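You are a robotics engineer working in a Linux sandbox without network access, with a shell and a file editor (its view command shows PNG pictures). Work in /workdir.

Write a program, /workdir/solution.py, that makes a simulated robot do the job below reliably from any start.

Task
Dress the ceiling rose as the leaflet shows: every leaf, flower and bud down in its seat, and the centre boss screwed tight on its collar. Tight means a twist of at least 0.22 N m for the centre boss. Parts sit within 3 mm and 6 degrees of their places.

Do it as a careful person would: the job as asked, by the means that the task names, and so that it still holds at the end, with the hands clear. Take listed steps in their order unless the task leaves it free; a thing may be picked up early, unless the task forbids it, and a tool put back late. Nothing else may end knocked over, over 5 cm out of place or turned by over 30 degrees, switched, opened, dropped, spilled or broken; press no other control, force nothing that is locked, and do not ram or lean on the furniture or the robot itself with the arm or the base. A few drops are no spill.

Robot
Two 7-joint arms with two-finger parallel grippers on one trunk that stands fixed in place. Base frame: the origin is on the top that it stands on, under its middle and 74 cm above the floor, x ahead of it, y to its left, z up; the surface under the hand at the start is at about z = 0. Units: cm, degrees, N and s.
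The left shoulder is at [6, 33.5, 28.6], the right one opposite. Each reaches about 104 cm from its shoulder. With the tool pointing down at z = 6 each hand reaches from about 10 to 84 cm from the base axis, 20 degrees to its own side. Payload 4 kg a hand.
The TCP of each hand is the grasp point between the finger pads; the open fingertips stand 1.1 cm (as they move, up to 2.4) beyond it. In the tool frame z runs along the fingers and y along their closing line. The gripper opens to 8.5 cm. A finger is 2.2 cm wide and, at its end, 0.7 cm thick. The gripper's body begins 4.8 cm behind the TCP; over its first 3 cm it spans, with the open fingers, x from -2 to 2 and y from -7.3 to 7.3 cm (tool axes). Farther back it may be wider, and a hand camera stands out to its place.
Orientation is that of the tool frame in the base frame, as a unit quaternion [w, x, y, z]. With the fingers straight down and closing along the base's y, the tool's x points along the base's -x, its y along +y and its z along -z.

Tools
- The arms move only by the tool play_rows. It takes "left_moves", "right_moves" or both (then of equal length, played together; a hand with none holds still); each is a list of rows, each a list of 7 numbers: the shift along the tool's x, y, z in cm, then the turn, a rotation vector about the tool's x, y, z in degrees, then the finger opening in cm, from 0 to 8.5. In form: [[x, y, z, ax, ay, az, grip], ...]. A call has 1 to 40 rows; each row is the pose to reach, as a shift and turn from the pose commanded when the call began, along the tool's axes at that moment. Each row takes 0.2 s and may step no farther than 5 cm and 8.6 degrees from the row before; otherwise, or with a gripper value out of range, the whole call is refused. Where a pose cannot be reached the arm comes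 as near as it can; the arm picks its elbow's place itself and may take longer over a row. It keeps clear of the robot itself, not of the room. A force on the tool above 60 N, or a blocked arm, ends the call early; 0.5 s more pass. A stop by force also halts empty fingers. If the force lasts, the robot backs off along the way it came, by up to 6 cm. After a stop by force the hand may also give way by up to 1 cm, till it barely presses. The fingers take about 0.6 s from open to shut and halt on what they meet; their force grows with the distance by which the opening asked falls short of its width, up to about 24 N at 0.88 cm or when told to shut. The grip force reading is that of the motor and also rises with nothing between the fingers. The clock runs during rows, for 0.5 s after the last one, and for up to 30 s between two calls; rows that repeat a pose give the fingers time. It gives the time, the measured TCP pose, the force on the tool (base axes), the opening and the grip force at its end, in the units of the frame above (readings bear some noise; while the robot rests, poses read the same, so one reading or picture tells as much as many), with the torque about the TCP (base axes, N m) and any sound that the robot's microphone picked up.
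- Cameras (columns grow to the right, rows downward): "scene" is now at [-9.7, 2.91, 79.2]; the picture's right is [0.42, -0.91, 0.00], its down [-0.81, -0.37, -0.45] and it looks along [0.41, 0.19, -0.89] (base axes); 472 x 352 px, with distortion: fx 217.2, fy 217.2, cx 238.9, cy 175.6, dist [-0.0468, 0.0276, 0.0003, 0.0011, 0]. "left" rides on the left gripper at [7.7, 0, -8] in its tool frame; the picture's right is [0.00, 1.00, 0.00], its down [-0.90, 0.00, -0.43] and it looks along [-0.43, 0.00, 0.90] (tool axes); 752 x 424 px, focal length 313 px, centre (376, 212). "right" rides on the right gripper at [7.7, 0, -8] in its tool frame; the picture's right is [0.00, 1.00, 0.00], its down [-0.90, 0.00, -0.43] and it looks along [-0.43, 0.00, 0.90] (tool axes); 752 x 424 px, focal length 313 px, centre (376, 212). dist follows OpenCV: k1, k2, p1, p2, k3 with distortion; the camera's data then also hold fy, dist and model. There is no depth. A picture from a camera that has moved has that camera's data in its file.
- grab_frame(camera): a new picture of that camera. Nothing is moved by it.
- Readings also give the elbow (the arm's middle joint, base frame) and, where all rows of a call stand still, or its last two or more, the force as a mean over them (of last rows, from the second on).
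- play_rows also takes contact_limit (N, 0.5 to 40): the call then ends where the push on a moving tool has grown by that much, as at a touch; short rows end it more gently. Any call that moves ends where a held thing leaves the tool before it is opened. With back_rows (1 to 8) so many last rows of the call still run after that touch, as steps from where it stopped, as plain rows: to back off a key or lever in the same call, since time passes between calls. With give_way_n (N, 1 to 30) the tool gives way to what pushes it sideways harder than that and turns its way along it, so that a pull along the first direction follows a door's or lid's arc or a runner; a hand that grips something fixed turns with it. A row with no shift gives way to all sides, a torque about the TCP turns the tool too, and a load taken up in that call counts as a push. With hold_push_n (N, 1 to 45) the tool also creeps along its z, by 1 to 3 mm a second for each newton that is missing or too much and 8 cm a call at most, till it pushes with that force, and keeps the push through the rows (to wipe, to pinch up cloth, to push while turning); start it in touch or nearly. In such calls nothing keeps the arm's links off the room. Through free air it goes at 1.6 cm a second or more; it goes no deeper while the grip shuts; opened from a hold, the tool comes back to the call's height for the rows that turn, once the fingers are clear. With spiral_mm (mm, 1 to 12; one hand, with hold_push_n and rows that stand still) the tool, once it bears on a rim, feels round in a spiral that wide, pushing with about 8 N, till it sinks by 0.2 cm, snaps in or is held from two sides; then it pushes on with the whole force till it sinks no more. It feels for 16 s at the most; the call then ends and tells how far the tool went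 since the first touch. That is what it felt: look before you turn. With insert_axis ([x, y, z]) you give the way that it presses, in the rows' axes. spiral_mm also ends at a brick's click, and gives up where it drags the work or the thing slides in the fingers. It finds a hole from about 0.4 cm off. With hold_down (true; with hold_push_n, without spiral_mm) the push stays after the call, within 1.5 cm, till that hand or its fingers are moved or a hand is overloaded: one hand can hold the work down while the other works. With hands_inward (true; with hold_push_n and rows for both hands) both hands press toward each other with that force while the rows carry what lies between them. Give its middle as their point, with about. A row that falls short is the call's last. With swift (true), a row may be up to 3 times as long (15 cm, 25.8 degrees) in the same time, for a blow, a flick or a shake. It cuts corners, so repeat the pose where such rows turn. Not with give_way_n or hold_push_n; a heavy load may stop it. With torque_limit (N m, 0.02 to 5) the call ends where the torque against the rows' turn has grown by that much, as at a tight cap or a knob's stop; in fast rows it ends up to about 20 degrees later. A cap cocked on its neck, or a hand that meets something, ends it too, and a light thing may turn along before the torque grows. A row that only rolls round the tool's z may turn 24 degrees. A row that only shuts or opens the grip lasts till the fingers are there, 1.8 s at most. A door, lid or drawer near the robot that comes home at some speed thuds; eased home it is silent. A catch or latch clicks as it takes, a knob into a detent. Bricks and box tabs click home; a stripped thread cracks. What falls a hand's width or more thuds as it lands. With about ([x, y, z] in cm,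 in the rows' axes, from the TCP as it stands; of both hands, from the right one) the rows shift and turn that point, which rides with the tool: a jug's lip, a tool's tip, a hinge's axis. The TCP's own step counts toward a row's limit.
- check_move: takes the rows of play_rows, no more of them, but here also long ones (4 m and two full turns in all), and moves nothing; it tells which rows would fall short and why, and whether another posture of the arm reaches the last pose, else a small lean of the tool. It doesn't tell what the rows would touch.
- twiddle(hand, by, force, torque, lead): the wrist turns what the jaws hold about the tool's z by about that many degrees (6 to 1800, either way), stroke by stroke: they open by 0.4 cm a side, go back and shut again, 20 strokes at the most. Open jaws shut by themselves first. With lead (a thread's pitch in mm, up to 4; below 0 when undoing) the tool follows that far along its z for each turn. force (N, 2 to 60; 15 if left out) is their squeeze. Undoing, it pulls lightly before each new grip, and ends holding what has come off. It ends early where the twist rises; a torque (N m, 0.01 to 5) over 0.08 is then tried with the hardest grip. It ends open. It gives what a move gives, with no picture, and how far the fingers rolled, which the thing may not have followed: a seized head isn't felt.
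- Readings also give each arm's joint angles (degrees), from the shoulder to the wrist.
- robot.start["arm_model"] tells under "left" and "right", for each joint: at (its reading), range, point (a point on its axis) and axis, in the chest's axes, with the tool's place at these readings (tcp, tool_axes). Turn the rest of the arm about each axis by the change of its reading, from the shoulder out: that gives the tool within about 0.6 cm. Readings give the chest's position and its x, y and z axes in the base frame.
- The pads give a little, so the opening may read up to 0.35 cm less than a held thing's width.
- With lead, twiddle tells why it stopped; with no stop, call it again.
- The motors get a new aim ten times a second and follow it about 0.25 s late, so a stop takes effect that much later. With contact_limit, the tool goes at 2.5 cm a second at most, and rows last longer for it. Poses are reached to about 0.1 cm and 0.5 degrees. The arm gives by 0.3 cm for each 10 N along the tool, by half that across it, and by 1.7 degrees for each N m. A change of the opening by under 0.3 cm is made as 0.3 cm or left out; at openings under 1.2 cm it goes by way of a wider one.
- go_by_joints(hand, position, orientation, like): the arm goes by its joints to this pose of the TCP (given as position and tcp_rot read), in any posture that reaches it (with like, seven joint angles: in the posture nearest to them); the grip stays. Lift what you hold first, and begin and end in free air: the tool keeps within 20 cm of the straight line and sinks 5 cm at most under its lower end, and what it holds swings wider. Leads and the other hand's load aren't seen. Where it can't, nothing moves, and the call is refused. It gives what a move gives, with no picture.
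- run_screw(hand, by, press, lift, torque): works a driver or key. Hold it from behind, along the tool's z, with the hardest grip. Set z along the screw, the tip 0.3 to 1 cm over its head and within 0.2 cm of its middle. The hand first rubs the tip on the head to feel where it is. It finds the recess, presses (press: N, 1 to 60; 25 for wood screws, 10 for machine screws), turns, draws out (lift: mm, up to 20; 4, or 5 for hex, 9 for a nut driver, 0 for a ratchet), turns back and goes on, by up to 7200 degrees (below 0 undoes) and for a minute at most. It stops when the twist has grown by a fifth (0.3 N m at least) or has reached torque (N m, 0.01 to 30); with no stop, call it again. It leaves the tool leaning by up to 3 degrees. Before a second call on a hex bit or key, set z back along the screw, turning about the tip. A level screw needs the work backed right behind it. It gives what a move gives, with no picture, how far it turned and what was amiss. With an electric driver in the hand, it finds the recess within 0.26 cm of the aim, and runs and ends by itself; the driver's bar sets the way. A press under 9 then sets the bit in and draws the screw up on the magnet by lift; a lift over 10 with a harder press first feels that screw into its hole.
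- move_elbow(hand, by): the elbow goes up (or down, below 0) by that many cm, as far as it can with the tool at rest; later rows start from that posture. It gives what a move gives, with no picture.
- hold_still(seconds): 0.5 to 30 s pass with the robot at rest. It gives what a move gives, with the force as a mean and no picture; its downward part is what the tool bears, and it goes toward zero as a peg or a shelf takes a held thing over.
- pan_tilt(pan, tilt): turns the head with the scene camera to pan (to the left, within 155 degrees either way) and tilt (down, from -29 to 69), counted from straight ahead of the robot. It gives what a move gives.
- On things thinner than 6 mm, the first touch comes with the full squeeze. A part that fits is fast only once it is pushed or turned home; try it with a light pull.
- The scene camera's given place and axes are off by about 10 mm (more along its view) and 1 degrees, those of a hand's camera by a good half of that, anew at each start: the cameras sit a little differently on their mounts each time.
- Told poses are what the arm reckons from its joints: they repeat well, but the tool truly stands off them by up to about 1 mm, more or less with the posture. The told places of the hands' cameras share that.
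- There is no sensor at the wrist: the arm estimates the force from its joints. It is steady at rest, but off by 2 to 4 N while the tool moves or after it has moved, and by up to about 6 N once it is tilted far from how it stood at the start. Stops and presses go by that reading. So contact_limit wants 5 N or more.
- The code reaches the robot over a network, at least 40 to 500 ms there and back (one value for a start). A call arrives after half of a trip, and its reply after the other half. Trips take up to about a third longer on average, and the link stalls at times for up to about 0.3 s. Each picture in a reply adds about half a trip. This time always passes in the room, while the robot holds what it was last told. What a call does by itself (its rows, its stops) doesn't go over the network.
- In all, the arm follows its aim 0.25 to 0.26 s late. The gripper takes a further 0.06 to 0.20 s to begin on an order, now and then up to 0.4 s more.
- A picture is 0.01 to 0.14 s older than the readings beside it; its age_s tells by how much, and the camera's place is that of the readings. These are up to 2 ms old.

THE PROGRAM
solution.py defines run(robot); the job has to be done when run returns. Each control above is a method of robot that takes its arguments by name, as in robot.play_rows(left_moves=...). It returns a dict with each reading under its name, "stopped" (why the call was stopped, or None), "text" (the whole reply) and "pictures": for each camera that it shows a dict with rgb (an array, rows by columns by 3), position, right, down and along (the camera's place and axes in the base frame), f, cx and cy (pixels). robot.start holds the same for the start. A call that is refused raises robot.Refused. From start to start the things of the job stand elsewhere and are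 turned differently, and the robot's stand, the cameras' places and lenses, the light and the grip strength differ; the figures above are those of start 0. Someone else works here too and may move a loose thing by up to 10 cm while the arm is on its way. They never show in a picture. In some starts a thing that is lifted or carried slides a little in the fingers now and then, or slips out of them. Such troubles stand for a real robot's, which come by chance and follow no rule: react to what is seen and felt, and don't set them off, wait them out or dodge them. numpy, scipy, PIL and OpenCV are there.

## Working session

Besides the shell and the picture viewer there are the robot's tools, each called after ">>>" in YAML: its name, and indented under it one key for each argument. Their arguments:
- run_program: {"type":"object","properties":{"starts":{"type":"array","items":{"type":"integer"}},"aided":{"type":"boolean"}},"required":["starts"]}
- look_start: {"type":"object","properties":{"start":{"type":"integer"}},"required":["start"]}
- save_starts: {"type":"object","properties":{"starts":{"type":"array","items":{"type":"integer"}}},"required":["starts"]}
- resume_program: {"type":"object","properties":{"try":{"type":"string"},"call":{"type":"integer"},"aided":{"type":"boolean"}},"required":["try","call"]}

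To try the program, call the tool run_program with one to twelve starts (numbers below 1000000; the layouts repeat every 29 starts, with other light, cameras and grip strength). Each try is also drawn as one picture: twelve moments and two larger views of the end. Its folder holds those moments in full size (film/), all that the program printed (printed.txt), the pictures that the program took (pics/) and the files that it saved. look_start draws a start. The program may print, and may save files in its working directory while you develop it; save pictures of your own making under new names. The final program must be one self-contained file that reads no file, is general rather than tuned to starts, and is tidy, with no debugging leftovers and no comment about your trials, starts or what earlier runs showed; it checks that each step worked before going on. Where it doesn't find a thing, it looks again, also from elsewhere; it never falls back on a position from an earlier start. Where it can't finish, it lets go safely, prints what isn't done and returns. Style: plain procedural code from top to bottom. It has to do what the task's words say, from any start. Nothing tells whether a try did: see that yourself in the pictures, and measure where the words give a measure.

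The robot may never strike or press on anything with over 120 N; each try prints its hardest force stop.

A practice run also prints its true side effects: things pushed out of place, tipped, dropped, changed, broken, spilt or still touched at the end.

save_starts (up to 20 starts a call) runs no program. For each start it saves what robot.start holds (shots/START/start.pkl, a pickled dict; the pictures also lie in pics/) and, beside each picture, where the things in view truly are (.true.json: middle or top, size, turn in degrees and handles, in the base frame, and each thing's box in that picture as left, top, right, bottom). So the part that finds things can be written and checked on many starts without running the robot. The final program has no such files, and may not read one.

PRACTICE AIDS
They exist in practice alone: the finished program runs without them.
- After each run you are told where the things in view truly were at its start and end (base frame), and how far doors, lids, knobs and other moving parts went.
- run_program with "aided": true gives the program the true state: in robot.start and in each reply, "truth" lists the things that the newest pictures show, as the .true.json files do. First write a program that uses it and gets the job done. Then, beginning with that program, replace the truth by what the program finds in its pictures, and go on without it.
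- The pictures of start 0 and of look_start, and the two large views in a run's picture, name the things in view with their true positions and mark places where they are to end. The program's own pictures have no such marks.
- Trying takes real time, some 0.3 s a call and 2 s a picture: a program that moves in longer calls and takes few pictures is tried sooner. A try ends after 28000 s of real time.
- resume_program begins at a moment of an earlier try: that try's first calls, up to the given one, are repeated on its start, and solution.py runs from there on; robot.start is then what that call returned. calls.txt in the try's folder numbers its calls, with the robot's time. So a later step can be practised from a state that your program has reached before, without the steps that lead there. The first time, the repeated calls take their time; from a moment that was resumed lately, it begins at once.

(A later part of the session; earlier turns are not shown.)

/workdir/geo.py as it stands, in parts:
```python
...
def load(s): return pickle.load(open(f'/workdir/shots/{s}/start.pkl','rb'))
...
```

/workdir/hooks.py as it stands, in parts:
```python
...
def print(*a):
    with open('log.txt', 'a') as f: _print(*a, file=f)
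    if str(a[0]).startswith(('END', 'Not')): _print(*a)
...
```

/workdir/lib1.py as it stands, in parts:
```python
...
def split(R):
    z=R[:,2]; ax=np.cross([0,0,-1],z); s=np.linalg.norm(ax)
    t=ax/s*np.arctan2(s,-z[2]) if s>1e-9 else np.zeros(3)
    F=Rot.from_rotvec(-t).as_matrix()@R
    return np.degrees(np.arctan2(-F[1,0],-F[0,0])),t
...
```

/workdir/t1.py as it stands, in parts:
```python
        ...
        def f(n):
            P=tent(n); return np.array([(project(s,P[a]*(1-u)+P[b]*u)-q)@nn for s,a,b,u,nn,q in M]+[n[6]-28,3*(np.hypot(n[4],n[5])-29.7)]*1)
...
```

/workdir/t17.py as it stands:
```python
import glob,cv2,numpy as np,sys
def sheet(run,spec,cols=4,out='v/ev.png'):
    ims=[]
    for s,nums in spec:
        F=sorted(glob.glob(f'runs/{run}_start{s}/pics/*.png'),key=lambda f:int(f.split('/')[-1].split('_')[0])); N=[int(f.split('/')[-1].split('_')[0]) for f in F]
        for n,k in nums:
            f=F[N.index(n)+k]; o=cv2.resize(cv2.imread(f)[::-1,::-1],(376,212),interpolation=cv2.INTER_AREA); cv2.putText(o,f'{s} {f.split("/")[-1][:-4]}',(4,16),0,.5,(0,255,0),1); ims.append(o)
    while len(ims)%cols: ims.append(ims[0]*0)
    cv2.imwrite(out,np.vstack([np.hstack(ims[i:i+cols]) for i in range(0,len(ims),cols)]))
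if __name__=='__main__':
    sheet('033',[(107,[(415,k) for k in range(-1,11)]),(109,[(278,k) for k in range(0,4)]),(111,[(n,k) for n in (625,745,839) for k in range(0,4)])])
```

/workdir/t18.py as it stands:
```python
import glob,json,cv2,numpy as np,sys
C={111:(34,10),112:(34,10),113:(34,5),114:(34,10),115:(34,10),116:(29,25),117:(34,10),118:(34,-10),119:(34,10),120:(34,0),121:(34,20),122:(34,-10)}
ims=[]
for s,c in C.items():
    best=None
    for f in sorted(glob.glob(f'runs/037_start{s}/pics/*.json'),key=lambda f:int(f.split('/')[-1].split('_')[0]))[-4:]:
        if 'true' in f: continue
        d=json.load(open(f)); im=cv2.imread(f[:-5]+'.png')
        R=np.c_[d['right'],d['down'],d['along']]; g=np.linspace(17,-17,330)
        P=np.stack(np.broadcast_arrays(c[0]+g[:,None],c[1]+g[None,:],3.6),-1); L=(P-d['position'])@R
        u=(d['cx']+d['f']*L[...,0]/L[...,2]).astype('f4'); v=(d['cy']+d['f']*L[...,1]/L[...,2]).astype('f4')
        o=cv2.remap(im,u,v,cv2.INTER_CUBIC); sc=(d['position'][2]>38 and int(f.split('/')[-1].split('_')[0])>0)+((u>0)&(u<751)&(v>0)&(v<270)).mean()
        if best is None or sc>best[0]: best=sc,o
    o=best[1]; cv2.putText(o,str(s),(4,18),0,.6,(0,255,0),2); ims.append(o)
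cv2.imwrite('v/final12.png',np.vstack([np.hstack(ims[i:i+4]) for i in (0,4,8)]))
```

>>> run_program:
  starts: [123,124,125,126,127,128,129,130,131,132,133,134]
  aided: false

```text
start 123: the program ran to its end; ended at 1576 s after 932 calls; force stops 0; side effects: none; picture: runs/038_start123/film.png
truly, at the start (base frame, cm): plaster leaf middle [5.2, 15.0, 1.0], turned -130.0 degrees; plaster flower middle [31.2, -33.2, 1.0], turned 25.0 degrees; plaster bud middle [24.1, -38.0, 1.3], turned -42.0 degrees; plaster leaf middle [23.9, 12.0, 1.0], turned -131.0 degrees; plaster flower middle [39.0, -39.5, 1.0], turned -165.0 degrees; plaster bud middle [53.5, -23.4, 1.3], turned -166.0 degrees; plaster leaf middle [26.2, 34.9, 1.0], turned -38.0 degrees; plaster flower middle [40.5, -52.9, 1.0], turned -141.0 degrees; plaster bud middle [36.0, -45.6, 1.3], turned 4.0 degrees; plaster leaf middle [38.4, 35.5, 1.0], turned -166.0 degrees; plaster flower middle [17.6, -30.3, 1.0], turned -4.0 degrees; plaster bud middle [51.0, -41.7, 1.3], turned 116.0 degrees; plaster leaf middle [49.8, 16.1, 1.0], turned -60.0 degrees; plaster bud middle [37.7, -29.6, 1.3], turned 116.0 degrees; plaster leaf middle [40.1, 14.0, 1.0], turned 95.0 degrees; plaster flower middle [51.5, -33.8, 1.0], turned -88.0 degrees
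truly, at the end (base frame, cm): plaster leaf middle [34.0, -0.9, 3.6], turned 90.0 degrees; plaster flower middle [28.6, -19.6, 3.6], turned 25.0 degrees; plaster bud middle [30.8, -15.6, 3.9], turned 94.0 degrees; plaster leaf middle [41.8, -14.5, 3.6], turned -29.0 degrees; plaster flower middle [39.6, -0.4, 3.6], turned -108.0 degrees; plaster bud middle [30.7, -4.5, 3.9], turned -33.0 degrees; plaster leaf middle [41.9, -5.5, 3.6], turned 31.0 degrees; plaster flower middle [28.6, -0.5, 3.6], turned -76.0 degrees; plaster bud middle [40.3, -10.0, 3.9], turned 155.0 degrees; plaster leaf middle [33.9, -19.0, 3.6], turned -90.0 degrees; plaster flower middle [44.9, -10.1, 3.6], turned -101.0 degrees; plaster bud middle [37.3, -15.5, 3.9], turned 103.0 degrees; plaster leaf middle [26.3, -14.5, 3.6], turned -150.0 degrees; plaster flower middle [22.9, -10.0, 3.6], turned 158.0 degrees; plaster bud middle [37.1, -4.5, 3.9], turned 152.0 degrees; plaster leaf middle [26.2, -5.5, 3.6], turned 149.0 degrees

start 124: the program ran to its end; ended at 1827 s after 906 calls; force stops 0; side effects: none; picture: runs/038_start124/film.png
truly, at the start (base frame, cm): plaster leaf middle [21.6, 50.6, 1.0], turned -60.0 degrees; plaster flower middle [38.0, -32.8, 1.0], turned -130.0 degrees; plaster bud middle [33.5, -19.3, 1.3], turned -53.0 degrees; plaster leaf middle [16.3, 33.0, 1.0], turned 180.0 degrees; plaster flower middle [50.9, -36.0, 1.0], turned 112.0 degrees; plaster bud middle [22.1, -30.6, 1.3], turned -45.0 degrees; plaster leaf middle [49.0, 24.8, 1.0], turned 52.0 degrees; plaster flower middle [51.9, -24.2, 1.0], turned 93.0 degrees; plaster bud middle [43.0, -23.1, 1.3], turned -23.0 degrees; plaster leaf middle [27.5, 21.3, 1.0],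 turned 52.0 degrees; plaster bud middle [42.4, -39.7, 1.3], turned -3.0 degrees; plaster leaf middle [39.0, 22.9, 1.0], turned 58.0 degrees; plaster flower middle [36.5, -24.4, 1.0], turned -170.0 degrees; plaster bud middle [14.6, -16.4, 1.3], turned 83.0 degrees; plaster leaf middle [28.5, 31.6, 1.0], turned -126.0 degrees; plaster flower middle [27.4, -37.1, 1.0], turned -150.0 degrees
truly, at the end (base frame, cm): plaster leaf middle [26.1, -4.5, 3.6], turned -150.0 degrees; plaster flower middle [28.6, -9.5, 3.6], turned -46.0 degrees; plaster bud middle [37.2, 5.5, 3.9], turned -93.0 degrees; plaster leaf middle [26.3, 4.5, 3.6], turned 150.0 degrees; plaster flower middle [39.6, 9.5, 3.6], turned 137.0 degrees; plaster bud middle [30.8, -5.6, 3.9], turned -64.0 degrees; plaster leaf middle [34.1, 9.0, 3.6], turned 90.0 degrees; plaster flower middle [45.1, -0.1, 3.6], turned 143.0 degrees; plaster bud middle [40.4, -0.1, 3.9], turned -20.0 degrees; plaster leaf middle [34.1, -9.1, 3.6], turned -91.0 degrees; plaster flower middle [28.5, 9.5, 3.6], turned -161.0 degrees; plaster bud middle [37.2, -5.6, 3.9], turned -178.0 degrees; plaster leaf middle [41.9, 4.5, 3.6], turned 30.0 degrees; plaster flower middle [23.1, -0.1, 3.6], turned -152.0 degrees; plaster bud middle [30.7, 5.6, 3.9], turned -167.0 degrees; plaster leaf middle [41.9, -4.5, 3.6], turned -30.0 degrees

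start 125: the program ran to its end; ended at 1613 s after 851 calls; force stops 0; side effects: none; picture: runs/038_start125/film.png
truly, at the start (base frame, cm): plaster leaf middle [6.5, 12.7, 1.0], turned -68.0 degrees; plaster flower middle [46.8, -28.3, 1.0], turned -42.0 degrees; plaster bud middle [56.7, -41.1, 1.3], turned -167.0 degrees; plaster leaf middle [24.9, 22.8, 1.0], turned 110.0 degrees; plaster flower middle [35.2, -26.7, 1.0], turned 167.0 degrees; plaster bud middle [37.3, -44.9, 1.3], turned 3.0 degrees; plaster leaf middle [23.6, 39.7, 1.0], turned -157.0 degrees; plaster flower middle [17.1, -23.8, 1.0], turned -145.0 degrees; plaster bud middle [32.2, -43.3, 1.3], turned -87.0 degrees; plaster leaf middle [34.4, 21.3, 1.0], turned -10.0 degrees; plaster flower middle [42.2, -35.3, 1.0], turned 18.0 degrees; plaster bud middle [44.1, 19.5, 1.3], turned 85.0 degrees; plaster leaf middle [44.8, 41.1, 1.0], turned 59.0 degrees; plaster flower middle [22.0, -30.5, 1.0], turned -142.0 degrees; plaster bud middle [53.6, 4.9, 1.3], turned -150.0 degrees; plaster leaf middle [30.7, 32.2, 1.0], turned 176.0 degrees
truly, at the end (base frame, cm): plaster leaf middle [41.7, -4.5, 3.6], turned -31.0 degrees; plaster flower middle [39.6, 9.5, 3.6], turned -42.0 degrees; plaster bud middle [37.1, -5.5, 3.9], turned 8.0 degrees; plaster leaf middle [26.2, 4.5, 3.6], turned 151.0 degrees; plaster flower middle [45.1, 0.0, 3.6], turned 179.0 degrees; plaster bud middle [27.6, 0.0, 3.9], turned -177.0 degrees; plaster leaf middle [34.0, 9.0, 3.6], turned 90.0 degrees; plaster flower middle [28.4, -9.5, 3.6], turned 48.0 degrees; plaster bud middle [40.3, 0.0, 3.9], turned -17.0 degrees; plaster leaf middle [33.9, -8.9, 3.6], turned -90.0 degrees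; plaster flower middle [28.5, 9.5, 3.6], turned 98.0 degrees; plaster bud middle [37.1, 5.5, 3.9], turned 30.0 degrees; plaster leaf middle [41.9, 4.5, 3.6], turned 30.0 degrees; plaster flower middle [39.4, -9.5, 3.6], turned -164.0 degrees; plaster bud middle [30.8, 5.5, 3.9], turned -18.0 degrees; plaster leaf middle [26.2, -4.5, 3.6], turned -150.0 degrees

start 126: the program ran to its end; ended at 1547 s after 927 calls; force stops 0; side effects: none; picture: runs/038_start126/film.png
truly, at the start (base frame, cm): plaster leaf middle [12.2, 24.8, 1.0], turned 169.0 degrees; plaster flower middle [40.6, -16.3, 1.0], turned -9.0 degrees; plaster bud middle [16.0, -22.4, 1.3], turned 67.0 degrees; plaster flower middle [19.2, -15.7, 1.0], turned 96.0 degrees; plaster bud middle [14.8, 7.2, 1.3], turned -113.0 degrees; plaster leaf middle [37.9, 37.8, 1.0], turned -25.0 degrees; plaster flower middle [15.2, -7.2, 1.0], turned 51.0 degrees; plaster bud middle [13.9, 0.3, 1.3], turned 139.0 degrees; plaster leaf middle [22.7, 52.8, 1.0], turned -165.0 degrees; plaster flower middle [26.3, -21.6, 1.0], turned -86.0 degrees; plaster bud middle [39.9, -27.5, 1.3], turned 132.0 degrees; plaster leaf middle [52.4, 51.8, 1.0], turned 68.0 degrees; plaster flower middle [53.2, -20.3, 1.0], turned 138.0 degrees; plaster bud middle [48.4, -13.5, 1.3], turned -83.0 degrees; plaster leaf middle [39.1, 56.1, 1.0], turned 155.0 degrees; plaster flower middle [51.8, 4.8, 1.0], turned 15.0 degrees
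truly, at the end (base frame, cm): plaster leaf middle [41.7, 5.5, 3.6], turned -31.0 degrees; plaster flower middle [28.5, 19.6, 3.6], turned 95.0 degrees; plaster bud middle [37.2, 15.5, 3.9], turned 89.0 degrees; plaster leaf middle [34.0, 19.1, 3.6], turned 90.0 degrees; plaster flower middle [39.5, 0.4, 3.6], turned -171.0 degrees; plaster bud middle [40.5, 9.9, 3.9], turned -140.0 degrees; plaster leaf middle [34.0, 1.1, 3.6], turned -90.0 degrees; plaster flower middle [23.0, 10.0, 3.6], turned 100.0 degrees; plaster bud middle [30.8, 15.5, 3.9], turned 120.0 degrees; plaster leaf middle [26.3, 14.5, 3.6], turned 150.0 degrees; plaster flower middle [45.0, 10.0, 3.6], turned -121.0 degrees; plaster bud middle [30.8, 4.4, 3.9], turned -122.0 degrees; plaster leaf middle [26.2, 5.5, 3.6], turned -150.0 degrees; plaster flower middle [28.6, 0.5, 3.6], turned -167.0 degrees; plaster bud middle [37.3, 4.4, 3.9], turned -101.0 degrees; plaster leaf middle [41.9, 14.4, 3.6], turned 30.0 degrees

start 127: the program ran to its end; ended at 1664 s after 907 calls; force stops 0; side effects: none; picture: runs/038_start127/film.png
truly, at the start (base frame, cm): plaster leaf middle [10.2, 5.5, 1.0], turned -179.0 degrees; plaster flower middle [34.0, -24.7, 1.0], turned -86.0 degrees; plaster bud middle [22.7, -42.2, 1.3], turned -118.0 degrees; plaster leaf middle [29.1, 34.9, 1.0], turned -6.0 degrees; plaster flower middle [33.1, -34.8, 1.0], turned -62.0 degrees; plaster flower middle [40.9, -20.7, 1.0], turned -159.0 degrees; plaster bud middle [45.1, -28.9, 1.3], turned -14.0 degrees; plaster leaf middle [35.4, 24.1, 1.0], turned -59.0 degrees; plaster flower middle [13.1, -25.6, 1.0], turned -146.0 degrees; plaster bud middle [44.9, -34.7, 1.3], turned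 -173.0 degrees; plaster leaf middle [50.1, 39.6, 1.0], turned -120.0 degrees; plaster flower middle [30.7, -18.3, 1.0], turned 156.0 degrees; plaster bud middle [49.3, -21.7, 1.3], turned -106.0 degrees; plaster leaf middle [14.3, 21.7, 1.0], turned 23.0 degrees; plaster flower middle [10.5, -13.0, 1.0], turned -39.0 degrees; plaster bud middle [44.2, -45.5, 1.3], turned 172.0 degrees
truly, at the end (base frame, cm): plaster leaf middle [34.0, 9.0, 3.6], turned 90.0 degrees; plaster flower middle [28.5, -9.6, 3.6], turned -44.0 degrees; plaster bud middle [30.8, 5.6, 3.9], turned -119.0 degrees; plaster leaf middle [41.9, -4.5, 3.6], turned -30.0 degrees; plaster flower middle [45.0, -0.1, 3.6], turned -130.0 degrees; plaster bud middle [30.8, -5.5, 3.9], turned 84.0 degrees; plaster leaf middle [26.2, -4.5, 3.6], turned -151.0 degrees; plaster flower middle [39.6, -9.6, 3.6], turned 143.0 degrees; plaster bud middle [40.3, 0.0, 3.9], turned 79.0 degrees; plaster leaf middle [26.2, 4.6, 3.6], turned 151.0 degrees; plaster flower middle [28.5, 9.5, 3.6], turned -150.0 degrees; plaster bud middle [37.3, -5.6, 3.9], turned 23.0 degrees; plaster leaf middle [41.8, 4.5, 3.6], turned 30.0 degrees; plaster flower middle [23.0, 0.0, 3.6], turned -176.0 degrees; plaster bud middle [37.2, 5.5, 3.9], turned -59.0 degrees; plaster leaf middle [34.0, -9.1, 3.6], turned -90.0 degrees

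start 128: the program ran to its end; ended at 1832 s after 1133 calls; force stops 0; side effects: none; picture: runs/038_start128/film.png
truly, at the start (base frame, cm): plaster leaf middle [31.0, 67.1, 1.0], turned -51.0 degrees; plaster flower middle [-1.9, -11.0, 1.0], turned 31.0 degrees; plaster bud middle [16.6, -0.3, 1.3], turned 78.0 degrees; plaster leaf middle [-3.4, 41.7, 1.0], turned -140.0 degrees; plaster flower middle [9.1, -16.6, 1.0], turned 133.0 degrees; plaster bud middle [33.7, 0.0, 1.3], turned -30.0 degrees; plaster leaf middle [-3.7, 56.2, 1.0], turned -25.0 degrees; plaster flower middle [42.0, -12.5, 1.0], turned -156.0 degrees; plaster bud middle [5.9, 15.5, 1.3], turned -11.0 degrees; plaster leaf middle [23.5, 38.3, 1.0], turned 10.0 degrees; plaster flower middle [15.2, -29.9, 1.0], turned 154.0 degrees; plaster bud middle [23.2, 1.5, 1.3], turned -46.0 degrees; plaster leaf middle [34.1, 40.5, 1.0], turned 23.0 degrees; plaster flower middle [28.8, -7.9, 1.0], turned -72.0 degrees; plaster bud middle [44.2, -6.7, 1.3], turned -77.0 degrees; plaster leaf middle [31.7, 54.1, 1.0], turned 26.0 degrees
truly, at the end (base frame, cm): plaster leaf middle [31.8, 15.4, 3.6], turned -30.0 degrees; plaster flower middle [18.6, 10.5, 3.6], turned 56.0 degrees; plaster bud middle [30.5, 19.9, 3.9], turned 19.0 degrees; plaster leaf middle [24.0, 28.9, 3.6], turned 90.0 degrees; plaster flower middle [29.4, 10.4, 3.6], turned 41.0 degrees; plaster bud middle [20.8, 14.5, 3.9], turned -13.0 degrees; plaster leaf middle [16.2, 24.6, 3.6], turned 150.0 degrees; plaster flower middle [35.1, 20.0, 3.6], turned 174.0 degrees; plaster leaf middle [16.2, 15.6, 3.6], turned -150.0 degrees; plaster flower middle [13.0, 20.1, 3.6], turned 92.0 degrees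; plaster bud middle [17.6, 20.1, 3.9], turned 30.0 degrees; plaster leaf middle [31.7, 24.5, 3.6], turned 30.0 degrees; plaster flower middle [29.5, 29.4, 3.6], turned -38.0 degrees; plaster bud middle [27.3, 25.5, 3.9], turned 98.0 degrees; plaster leaf middle [24.1, 10.9, 3.6], turned -90.0 degrees; plaster flower middle [18.5, 29.6, 3.6], turned -150.0 degrees

start 129: the program ran to its end; ended at 1470 s after 884 calls; force stops 0; side effects: none; picture: runs/038_start129/film.png
truly, at the start (base frame, cm): plaster leaf middle [23.9, 42.7, 1.0], turned 95.0 degrees; plaster flower middle [15.3, -16.2, 1.0], turned 120.0 degrees; plaster bud middle [40.7, 1.9, 1.3], turned 72.0 degrees; plaster leaf middle [9.9, 24.4, 1.0], turned 12.0 degrees; plaster flower middle [31.0, -17.0, 1.0], turned -116.0 degrees; plaster bud middle [43.1, -12.6, 1.3], turned -145.0 degrees; plaster leaf middle [48.2, 66.2, 1.0], turned -30.0 degrees; plaster flower middle [26.8, -6.8, 1.0], turned 114.0 degrees; plaster bud middle [47.7, -15.9, 1.3], turned -27.0 degrees; plaster leaf middle [53.8, 49.5, 1.0], turned 141.0 degrees; plaster flower middle [37.1, -5.1, 1.0], turned 154.0 degrees; plaster bud middle [53.9, -6.5, 1.3], turned 107.0 degrees; plaster leaf middle [13.3, 61.9, 1.0], turned -153.0 degrees; plaster flower middle [26.8, -0.3, 1.0], turned -95.0 degrees; plaster bud middle [36.2, 2.0, 1.3], turned 5.0 degrees; plaster leaf middle [23.9, 53.6, 1.0], turned 146.0 degrees
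truly, at the end (base frame, cm): plaster leaf middle [26.1, 15.5, 3.6], turned -150.0 degrees; plaster flower middle [39.6, 29.5, 3.6], turned 168.0 degrees; plaster bud middle [30.8, 25.6, 3.9], turned -149.0 degrees; plaster leaf middle [26.3, 24.4, 3.6], turned 150.0 degrees; plaster flower middle [28.4, 29.5, 3.6], turned -60.0 degrees; plaster bud middle [37.3, 14.5, 3.9], turned -158.0 degrees; plaster leaf middle [41.9, 15.5, 3.6], turned -31.0 degrees; plaster flower middle [45.0, 20.0, 3.6], turned 83.0 degrees; plaster bud middle [37.2, 25.5, 3.9], turned -86.0 degrees; plaster leaf middle [34.1, 11.0, 3.6], turned -90.0 degrees; plaster flower middle [28.4, 10.5, 3.6], turned 124.0 degrees; plaster bud middle [40.4, 20.0, 3.9], turned 91.0 degrees; plaster leaf middle [41.8, 24.5, 3.6], turned 30.0 degrees; plaster flower middle [39.5, 10.5, 3.6], turned -114.0 degrees; plaster bud middle [27.7, 20.0, 3.9], turned 65.0 degrees; plaster leaf middle [34.0, 29.0, 3.6], turned 89.0 degrees

start 130: the program ran to its end; ended at 1563 s after 927 calls; force stops 0; side effects: none; picture: runs/038_start130/film.png
truly, at the start (base frame, cm): plaster leaf middle [14.5, 29.7, 1.0], turned -86.0 degrees; plaster flower middle [33.0, -29.3, 1.0], turned 118.0 degrees; plaster bud middle [47.0, -32.9, 1.3], turned -64.0 degrees; plaster leaf middle [31.8, 35.9, 1.0], turned 17.0 degrees; plaster flower middle [18.8, -21.9, 1.0], turned 170.0 degrees; plaster bud middle [33.6, -44.4, 1.3], turned 114.0 degrees; plaster leaf middle [10.9, 10.2, 1.0], turned -177.0 degrees; plaster flower middle [33.7, -22.0, 1.0], turned 61.0 degrees; plaster bud middle [30.5, -39.9, 1.3], turned 169.0 degrees; plaster leaf middle [42.6, 28.1, 1.0], turned -102.0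 degrees; plaster flower middle [58.1, -32.9, 1.0], turned -121.0 degrees; plaster bud middle [22.5, -45.2, 1.3], turned -127.0 degrees; plaster leaf middle [24.8, 22.9, 1.0], turned -141.0 degrees; plaster flower middle [14.3, -6.6, 1.0], turned -14.0 degrees; plaster bud middle [39.8, -34.3, 1.3], turned 171.0 degrees; plaster leaf middle [18.7, 40.6, 1.0], turned 171.0 degrees
truly, at the end (base frame, cm): plaster leaf middle [26.3, 4.5, 3.6], turned 150.0 degrees; plaster flower middle [28.4, -9.6, 3.6], turned -178.0 degrees; plaster bud middle [40.5, 0.0, 3.9], turned -32.0 degrees; plaster leaf middle [41.8, 4.6, 3.6], turned 30.0 degrees; plaster flower middle [28.4, 9.5, 3.6], turned -161.0 degrees; plaster bud middle [37.3, 5.5, 3.9], turned -110.0 degrees; plaster leaf middle [26.2, -4.6, 3.6], turned -150.0 degrees; plaster flower middle [23.1, 0.0, 3.6], turned 84.0 degrees; plaster bud middle [37.3, -5.5, 3.9], turned 123.0 degrees; plaster leaf middle [34.1, -9.0, 3.6], turned -90.0 degrees; plaster flower middle [45.1, 0.0, 3.6], turned -35.0 degrees; plaster bud middle [27.6, -0.1, 3.9], turned 74.0 degrees; plaster leaf middle [41.8, -4.4, 3.6], turned -28.0 degrees; plaster flower middle [39.5, -9.5, 3.6], turned 150.0 degrees; plaster bud middle [30.9, -5.6, 3.9], turned -44.0 degrees; plaster leaf middle [34.0, 9.1, 3.6], turned 90.0 degrees

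start 131: the program ran to its end; ended at 2181 s after 1219 calls; force stops 0; side effects: none; picture: runs/038_start131/film.png
truly, at the start (base frame, cm): plaster leaf middle [15.0, 36.6, 1.0], turned -101.0 degrees; plaster flower middle [26.9, -9.0, 1.0], turned 17.0 degrees; plaster bud middle [35.4, -4.2, 1.3], turned -86.0 degrees; plaster leaf middle [-5.4, 20.9, 1.0], turned 85.0 degrees; plaster flower middle [24.4, -19.8, 1.0], turned 77.0 degrees; plaster bud middle [-1.9, 11.0, 1.3], turned 126.0 degrees; plaster leaf middle [29.3, 42.0, 1.0], turned -131.0 degrees; plaster flower middle [18.8, -15.6, 1.0], turned -174.0 degrees; plaster bud middle [44.2, -16.6, 1.3], turned -147.0 degrees; plaster flower middle [36.5, 1.2, 1.0], turned 110.0 degrees; plaster bud middle [6.9, -7.5, 1.3], turned -71.0 degrees; plaster leaf middle [0.9, 64.8, 1.0], turned 84.0 degrees; plaster flower middle [0.3, -18.9, 1.0], turned -180.0 degrees; plaster leaf middle [-6.7, 39.7, 1.0], turned -32.0 degrees; plaster flower middle [17.1, -3.4, 1.0], turned 89.0 degrees; plaster bud middle [27.7, -4.2, 1.3], turned 19.0 degrees
truly, at the end (base frame, cm): plaster leaf middle [19.0, 6.0, 3.6], turned -90.0 degrees; plaster flower middle [24.5, 24.5, 3.6], turned 1.0 degrees; plaster bud middle [15.8, 9.5, 3.9], turned -90.0 degrees; plaster leaf middle [11.3, 10.5, 3.6], turned -150.0 degrees; plaster flower middle [13.5, 5.6, 3.6], turned 106.0 degrees; plaster bud middle [12.5, 15.0, 3.9], turned -129.0 degrees; plaster leaf middle [26.8, 19.6, 3.6], turned 29.0 degrees; plaster flower middle [13.5, 24.6, 3.6], turned 131.0 degrees; plaster bud middle [22.3, 20.5, 3.9], turned -47.0 degrees; plaster leaf middle [19.1, 23.9, 3.6], turned 90.0 degrees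; plaster flower middle [30.0, 15.1, 3.6], turned -120.0 degrees; plaster bud middle [15.8, 20.6, 3.9], turned -179.0 degrees; plaster leaf middle [26.9, 10.4, 3.6], turned -30.0 degrees; plaster flower middle [24.5, 5.4, 3.6], turned -24.0 degrees; plaster bud middle [22.3, 9.5, 3.9], turned -80.0 degrees; plaster leaf middle [11.3, 19.5, 3.6], turned 150.0 degrees

start 132: the program ran to its end; ended at 1709 s after 938 calls; force stops 0; side effects: none; picture: runs/038_start132/film.png
truly, at the start (base frame, cm): plaster leaf middle [14.4, 16.2, 1.0], turned 2.0 degrees; plaster flower middle [30.8, -41.3, 1.0], turned -114.0 degrees; plaster bud middle [54.3, -26.9, 1.3], turned -175.0 degrees; plaster leaf middle [42.7, 38.8, 1.0], turned -169.0 degrees; plaster flower middle [46.8, -40.1, 1.0], turned -100.0 degrees; plaster leaf middle [33.4, 13.2, 1.0], turned -85.0 degrees; plaster flower middle [9.7, -24.4, 1.0], turned -42.0 degrees; plaster leaf middle [31.0, 25.0, 1.0], turned -178.0 degrees; plaster flower middle [17.8, -35.6, 1.0], turned -112.0 degrees; plaster bud middle [51.6, -13.5, 1.3], turned 15.0 degrees; plaster leaf middle [14.3, 6.2, 1.0], turned -157.0 degrees; plaster flower middle [37.2, -32.8, 1.0], turned 133.0 degrees; plaster leaf middle [30.9, 37.0, 1.0], turned 80.0 degrees; plaster flower middle [47.9, -31.8, 1.0], turned 72.0 degrees; plaster bud middle [34.0, -53.7, 1.3], turned 134.0 degrees; fluted collar middle [42.8, 16.9, 0.7], turned -170.0 degrees
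truly, at the end (base frame, cm): plaster leaf middle [41.8, -5.5, 3.6], turned 31.0 degrees; plaster flower middle [23.1, -10.0, 3.6], turned -28.0 degrees; plaster bud middle [27.7, -10.0, 3.9], turned 23.0 degrees; plaster leaf middle [34.0, -19.1, 3.6], turned -90.0 degrees; plaster flower middle [39.6, -0.5, 3.6], turned -79.0 degrees; plaster bud middle [40.5, -10.0, 3.9], turned 123.0 degrees; plaster leaf middle [26.3, -14.5, 3.6], turned -150.0 degrees; plaster flower middle [28.6, -0.4, 3.6], turned -73.0 degrees; plaster bud middle [30.9, -4.4, 3.9], turned 120.0 degrees; plaster leaf middle [33.9, -1.0, 3.6], turned 90.0 degrees; plaster flower middle [28.5, -19.5, 3.6], turned -107.0 degrees; plaster bud middle [37.2, -4.5, 3.9], turned 75.0 degrees; plaster leaf middle [26.2, -5.5, 3.6], turned 150.0 degrees; plaster flower middle [39.5, -19.5, 3.6], turned 164.0 degrees; plaster bud middle [30.9, -15.6, 3.9], turned -146.0 degrees; plaster leaf middle [41.9, -14.5, 3.6], turned -30.0 degrees

start 133: the program ran to its end; ended at 1456 s after 888 calls; force stops 0; side effects: none; picture: runs/038_start133/film.png
truly, at the start (base frame, cm): plaster leaf middle [9.2, 16.5, 1.0], turned -108.0 degrees; plaster flower middle [25.0, -29.3, 1.0], turned -70.0 degrees; plaster bud middle [36.6, -22.3, 1.3], turned 45.0 degrees; plaster leaf middle [49.6, 45.0, 1.0], turned -78.0 degrees; plaster flower middle [42.8, -21.5, 1.0], turned 13.0 degrees; plaster bud middle [36.5, -34.9, 1.3], turned 153.0 degrees; plaster leaf middle [17.2, 26.8, 1.0], turned -46.0 degrees; plaster flower middle [42.5, -29.3, 1.0], turned 0.0 degrees; plaster bud middle [48.7, -20.1, 1.3], turned -27.0 degrees; plaster leaf middle [52.4, 34.5, 1.0], turned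 -67.0 degrees; plaster flower middle [24.0, -36.5, 1.0], turned 157.0 degrees; plaster bud middle [19.7, -24.3, 1.3], turned -140.0 degrees; plaster leaf middle [27.4, 32.9, 1.0], turned 10.0 degrees; plaster flower middle [12.5, -3.7, 1.0], turned -151.0 degrees; plaster bud middle [26.6, -24.1, 1.3], turned -180.0 degrees; plaster leaf middle [38.8, 38.0, 1.0], turned 178.0 degrees
truly, at the end (base frame, cm): plaster leaf middle [41.8, -4.6, 3.6], turned -30.0 degrees; plaster flower middle [28.5, 9.4, 3.6], turned 86.0 degrees; plaster bud middle [40.4, 0.1, 3.9], turned 9.0 degrees; plaster leaf middle [26.2, -4.5, 3.6], turned -150.0 degrees; plaster flower middle [45.1, 0.0, 3.6], turned 34.0 degrees; plaster bud middle [37.3, 5.5, 3.9], turned -109.0 degrees; plaster leaf middle [41.7, 4.6, 3.6], turned 30.0 degrees; plaster flower middle [39.5, -9.5, 3.6], turned 101.0 degrees; plaster bud middle [27.6, 0.1, 3.9], turned -16.0 degrees; plaster leaf middle [26.2, 4.5, 3.6], turned 149.0 degrees; plaster flower middle [39.4, 9.5, 3.6], turned -128.0 degrees; plaster bud middle [30.8, 5.4, 3.9], turned -167.0 degrees; plaster leaf middle [34.1, 9.0, 3.6], turned 90.0 degrees; plaster flower middle [28.6, -9.6, 3.6], turned -98.0 degrees; plaster bud middle [37.2, -5.6, 3.9], turned -136.0 degrees; plaster leaf middle [34.0, -9.1, 3.6], turned -90.0 degrees

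start 134: the program ran to its end; ended at 1487 s after 881 calls; force stops 0; side effects: none; picture: runs/038_start134/film.png
truly, at the start (base frame, cm): plaster leaf middle [23.6, 33.4, 1.0], turned 58.0 degrees; plaster flower middle [42.2, -43.3, 1.0], turned -157.0 degrees; plaster bud middle [51.9, 7.7, 1.3], turned -134.0 degrees; plaster leaf middle [30.6, 48.1, 1.0], turned -30.0 degrees; plaster flower middle [40.7, -22.1, 1.0], turned 10.0 degrees; plaster bud middle [34.4, -34.5, 1.3], turned 60.0 degrees; plaster leaf middle [33.3, 38.4, 1.0], turned -48.0 degrees; plaster flower middle [30.2, -22.8, 1.0], turned -80.0 degrees; plaster bud middle [6.1, -14.0, 1.3], turned -151.0 degrees; plaster leaf middle [11.6, 1.6, 1.0], turned -88.0 degrees; plaster flower middle [46.4, -21.0, 1.0], turned -173.0 degrees; plaster bud middle [16.1, -18.0, 1.3], turned 153.0 degrees; plaster leaf middle [57.0, 28.0, 1.0], turned -91.0 degrees; plaster flower middle [22.5, -20.3, 1.0], turned 69.0 degrees; plaster bud middle [42.0, -29.8, 1.3], turned -166.0 degrees; plaster leaf middle [27.4, 24.6, 1.0], turned 163.0 degrees
truly, at the end (base frame, cm): plaster leaf middle [26.1, 4.5, 3.6], turned 150.0 degrees; plaster flower middle [28.4, 9.5, 3.6], turned -41.0 degrees; plaster bud middle [30.9, 5.5, 3.9], turned 2.0 degrees; plaster leaf middle [41.8, 4.6, 3.6], turned 30.0 degrees; plaster flower middle [28.4, -9.5, 3.6], turned 113.0 degrees; plaster bud middle [40.4, -0.1, 3.9], turned 109.0 degrees; plaster leaf middle [33.9, -9.0, 3.6], turned -90.0 degrees; plaster flower middle [23.1, -0.1, 3.6], turned -71.0 degrees; plaster bud middle [30.8, -5.6, 3.9], turned -143.0 degrees; plaster leaf middle [26.2, -4.5, 3.6], turned -151.0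 degrees; plaster flower middle [45.0, 0.0, 3.6], turned -144.0 degrees; plaster bud middle [37.2, 5.5, 3.9], turned -159.0 degrees; plaster leaf middle [34.0, 9.0, 3.6], turned 90.0 degrees; plaster flower middle [39.6, 9.4, 3.6], turned 100.0 degrees; plaster bud middle [27.7, 0.0, 3.9], turned -63.0 degrees; plaster leaf middle [41.7, -4.5, 3.6], turned -30.0 degrees
```

```bash
cd /workdir && for s in $(seq 123 134); do echo "$s printed=$(wc -c < runs/038_start$s/printed.txt) twiddles=$(grep -c twiddle runs/038_start$s/calls.txt) spiral=$(grep -c spiral runs/038_start$s/calls.txt)"; done; grep twiddle runs/038_start123/calls.txt; sed -n 100,125p runs/038_start123/calls.txt | cut -c1-200; ls runs/038_start123
sed -i "s/^C={.*/C={123:(34,-10),124:(34,0),125:(34,0),126:(34,10),127:(34,0),128:(24,20),129:(34,20),130:(34,0),131:(19,15),132:(34,-10),133:(34,0),134:(34,0)}/; s/037_start/038_start/; s/final12.png/final12b.png/" t18.py && python3 t18.py
```

```text
123 printed=0 twiddles=3 spiral=0
124 printed=0 twiddles=3 spiral=0
125 printed=0 twiddles=3 spiral=0
126 printed=0 twiddles=3 spiral=0
127 printed=0 twiddles=3 spiral=0
128 printed=0 twiddles=3 spiral=0
129 printed=0 twiddles=3 spiral=0
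130 printed=0 twiddles=3 spiral=0
131 printed=0 twiddles=3 spiral=0
132 printed=0 twiddles=3 spiral=0
133 printed=0 twiddles=3 spiral=0
134 printed=0 twiddles=3 spiral=0
280 493.8 s twiddle
281 560.3 s twiddle
282 572.1 s twiddle
100 168.5 s go_by_joints
101 169.9 s go_by_joints
102 171.4 s go_by_joints
103 173.0 s go_by_joints
104 174.5 s go_by_joints
105 176.0 s go_by_joints
106 177.6 s go_by_joints
107 179.0 s go_by_joints
108 180.4 s go_by_joints
109 181.6 s play_rows
110 183.4 s go_by_joints
111 184.9 s go_by_joints
112 186.5 s go_by_joints
113 188.2 s go_by_joints
114 190.2 s go_by_joints
115 191.6 s go_by_joints
116 193.3 s go_by_joints
117 193.4 s grab_frame
118 195.2 s go_by_joints
119 197.0 s go_by_joints
120 198.7 s go_by_joints
121 198.8 s grab_frame
122 200.4 s go_by_joints
123 201.9 s go_by_joints
124 203.8 s go_by_joints
125 205.4 s go_by_joints
calls.txt
film
film.png
pics
printed.txt
solution.py
```

View /workdir/v/final12b.png

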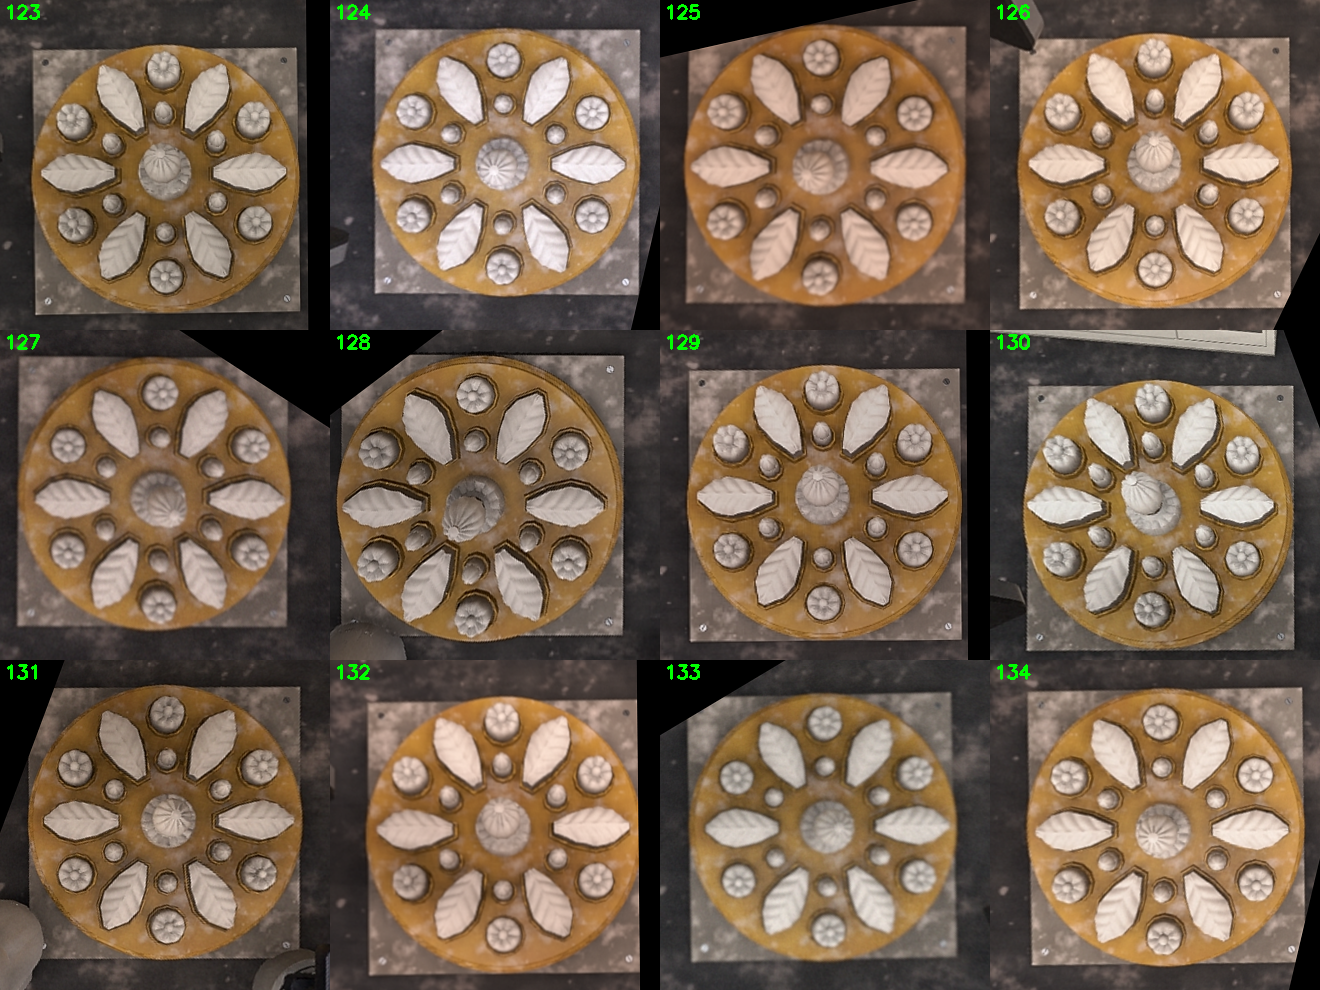

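```bash
cd /workdir && cat > t19.py <<'E'
import glob,json,numpy as np,sys
run=sys.argv[1]
for d in sorted(glob.glob(f'runs/{run}_start*')):
    calls=[l.split() for l in open(d+'/calls.txt') if l[0].isdigit()]
    tw=[int(c[0]) for c in calls if 'twiddle' in c]
    F=sorted((f for f in glob.glob(d+'/pics/*.json') if 'true' not in f),key=lambda f:int(f.split('/')[-1].split('_')[0]))
    P=[(int(f.split('/')[-1].split('_')[0]),f.split('_')[-1][:-5],np.array(json.load(open(f))['position'])) for f in F]
    s=''; groups=[]
    for i,(n,c,p) in enumerate(P):
        hi=p[2]>38
        s+='H' if hi else '.'
        if hi and i and P[i-1][2][2]<=38: groups.append((n,P[i-1][0],P[i-1][1],P[i-1][2].round(1).tolist()))
    print(d[-3:],'tw',tw[0],s); print('    ',[g for g in groups[2:-1] if g[0]>150])
E
python3 t19.py 038
```

```text
123 tw 280 .H.HH........H........HHHHHHHHHHHH...................................................................................HH
     []
124 tw 279 .H.HH........H........HHHHHHHHHHHHH.....................................................................................HH
     []
125 tw 271 HH.HH........H........HHHHHHHHHHHHHH.................................................................................HH
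     []
126 tw 308 HHHHH........H........HHHHHHHHHHHH.HH...................................................................................HH
     [(232, 226, 'left', [47.5, 37.0, 16.9])]
127 tw 289 .H.HH........H........HHHHHHHHHHHHHH.HH...................................................................................HH
     [(242, 236, 'left', [42.7, 43.7, 16.9])]
128 tw 344 HHHHH........H........HHHHHHHHHHHHHH...........................................................................................HH
     []
129 tw 284 HH.HH........H........HHHHHHHHHHHHH...................................................................................HH
     []
130 tw 292 HHHHH........H........HHHHHHHHHHHH.....................................................................................HH
     []
131 tw 362 HH.HH.......H........HHHHHHHHHHHHHHH..HH...........................................................................................HH
     [(288, 278, 'left', [22.3, 68.7, 13.3])]
132 tw 291 HH.HH........H........HHHHHHHHHHHH.....................................................................................HH
     []
133 tw 256 HH.HH........H........HHHHHHHHHHHHH........................................................................................HH
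     []
134 tw 262 HHHHH........H........HHHHHHHHHHHH...................................................................................HH
     []
```

```bash
cd /workdir && python3 - <<'E'
from t17 import sheet
sheet('038',[(126,[(226,k) for k in (-1,0,1,2,3,4,5,6)]),(127,[(236,k) for k in (-1,0,1,2,3,4,5,6)]),(131,[(278,k) for k in (-1,0,1,2,3,4,5,6)])])
E
sed -n '222,234p' runs/038_start126/calls.txt | tr '\n' ';'; echo; sed -n '232,244p' runs/038_start127/calls.txt | tr '\n' ';'; echo; sed -n '272,290p' runs/038_start131/calls.txt | tr '\n' ';'; cmp solution.py runs/038_start134/solution.py && echo same
```

```text
222 337.8 s play_rows;223 339.0 s play_rows;224 345.5 s play_rows;225 346.8 s play_rows;226 348.4 s play_rows;227 349.6 s go_by_joints;228 349.6 s grab_frame;229 351.3 s go_by_joints;230 352.6 s go_by_joints;231 354.1 s go_by_joints;232 355.5 s go_by_joints;233 356.8 s go_by_joints;234 358.3 s go_by_joints;
232 408.0 s play_rows;233 409.9 s play_rows;234 411.3 s go_by_joints;235 411.6 s grab_frame;236 413.4 s play_rows;237 415.2 s go_by_joints;238 417.0 s go_by_joints;239 418.8 s go_by_joints;240 420.5 s go_by_joints;241 420.8 s grab_frame;242 422.7 s play_rows;243 422.9 s grab_frame;244 425.9 s play_rows;
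272 444.9 s play_rows;273 446.2 s play_rows;274 447.5 s play_rows;275 448.7 s play_rows;276 450.0 s play_rows;277 450.2 s grab_frame;278 451.7 s play_rows;279 453.0 s play_rows;280 454.3 s play_rows;281 455.6 s play_rows;282 461.9 s play_rows;283 463.4 s play_rows;284 465.3 s play_rows;285 466.5 s go_by_joints;286 466.7 s grab_frame;287 468.5 s play_rows;288 470.0 s go_by_joints;289 471.5 s go_by_joints;290 473.0 s go_by_joints;same
```

View /workdir/v/ev.png

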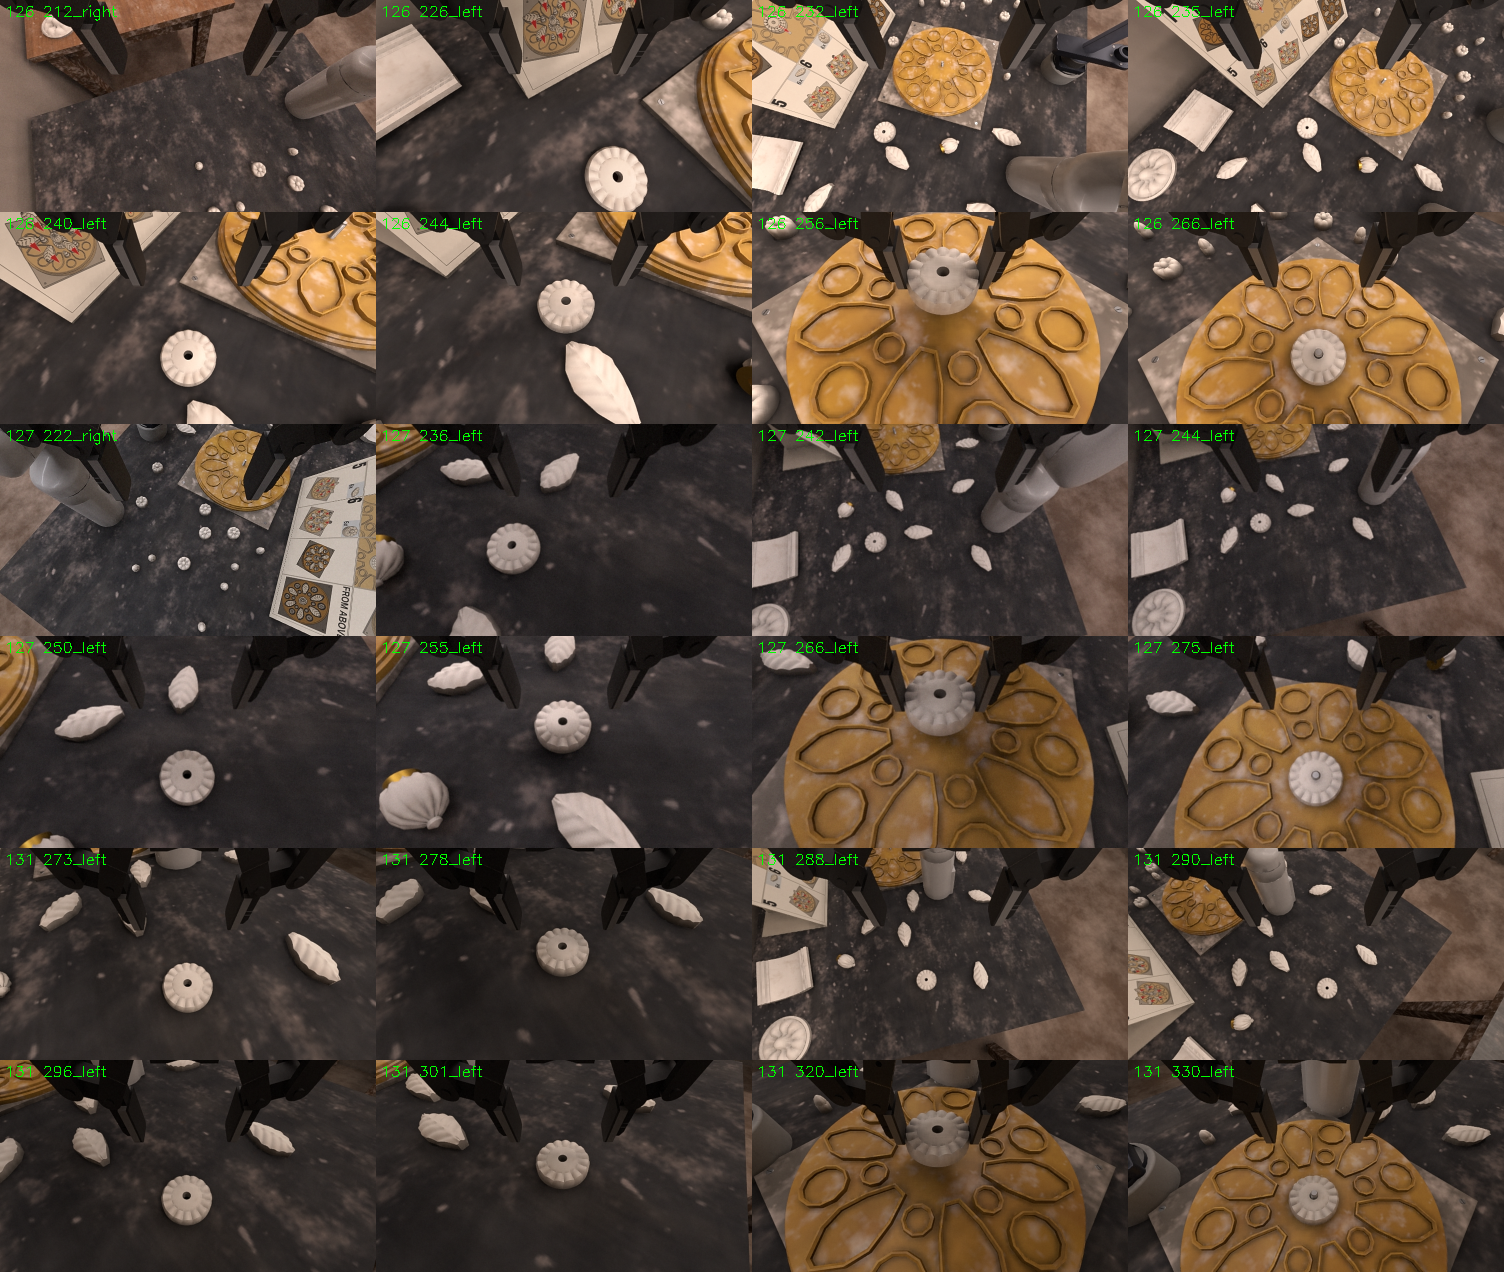

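```bash
cd /workdir && awk '$1>=262 && $1<=304' runs/038_start131/calls.txt | tr '\n' ';'; echo; head -3 runs/038_start131/calls.txt; python3 - <<'E'
import json,numpy as np,glob
for n in (273,278,288,290,296,301):
    d=json.load(open(glob.glob(f'/workdir/runs/038_start131/pics/{n}_left.json')[0]))
    R=np.c_[d['right'],d['down'],d['along']]; 
    import cv2
    print(n,np.round(d['position'],1),np.round(d['along'],2),{k:v for k,v in d.items() if k not in('position','right','down','along')})
# collar centre (hole) on the table from the pictures
for n,(u,v) in {273:(187,133),278:(562-376,98),296:(187,136),301:(562-376,98)}.items():
    d=json.load(open(f'/workdir/runs/038_start131/pics/{n}_left.json'))
    R=np.c_[d['right'],d['down'],d['along']]; p=np.array(d['position'])
    r=R@np.array([(751-2*u-d['cx'])/d['f'],(423-2*v-d['cy'])/d['f'],1]); print(n,(p+r*(1.4-p[2])/r[2]).round(1))
E
```

```text
262 430.1 s play_rows;263 431.6 s go_by_joints;264 433.1 s go_by_joints;265 434.6 s go_by_joints;266 436.1 s go_by_joints;267 437.5 s go_by_joints;268 439.0 s go_by_joints;269 440.6 s go_by_joints;270 442.1 s go_by_joints;271 443.6 s go_by_joints;272 444.9 s play_rows;273 446.2 s play_rows;274 447.5 s play_rows;275 448.7 s play_rows;276 450.0 s play_rows;277 450.2 s grab_frame;278 451.7 s play_rows;279 453.0 s play_rows;280 454.3 s play_rows;281 455.6 s play_rows;282 461.9 s play_rows;283 463.4 s play_rows;284 465.3 s play_rows;285 466.5 s go_by_joints;286 466.7 s grab_frame;287 468.5 s play_rows;288 470.0 s go_by_joints;289 471.5 s go_by_joints;290 473.0 s go_by_joints;291 474.4 s go_by_joints;292 475.9 s go_by_joints;293 477.4 s go_by_joints;294 478.9 s go_by_joints;295 480.4 s go_by_joints;296 480.6 s grab_frame;297 482.4 s play_rows;298 483.6 s play_rows;299 484.9 s play_rows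;300 485.1 s grab_frame;301 487.9 s play_rows;302 489.4 s play_rows;303 491.2 s play_rows;304 493.2 s go_by_joints;
1 2.1 s play_rows
2 4.4 s play_rows
3 7.0 s go_by_joints
273 [19.6 67.1 16.3] [-0.23 -0.5  -0.83] {'f': 313.4, 'cx': 376.0, 'cy': 212.0, 'age_s': 0.038}
278 [22.3 68.7 13.3] [-0.33 -0.44 -0.84] {'f': 313.4, 'cx': 376.0, 'cy': 212.0, 'age_s': 0.031}
288 [13.8 69.1 42.9] [-0.06 -0.29 -0.95] {'f': 313.4, 'cx': 376.0, 'cy': 212.0, 'age_s': 0.046}
290 [20.8 62.6 42.9] [-0.22 -0.2  -0.95] {'f': 313.4, 'cx': 376.0, 'cy': 212.0, 'age_s': 0.024}
296 [20.2 66.9 16.3] [-0.39 -0.39 -0.83] {'f': 313.4, 'cx': 376.0, 'cy': 212.0, 'age_s': 0.041}
301 [23.4 67.4 13.2] [-0.47 -0.29 -0.83] {'f': 313.4, 'cx': 376.0, 'cy': 212.0, 'age_s': 0.031}
273 [16.9 61.2  1.4]
278 [17.2 61.7  1.4]
296 [15.8 62.6  1.4]
301 [16.2 62.7  1.4]
```

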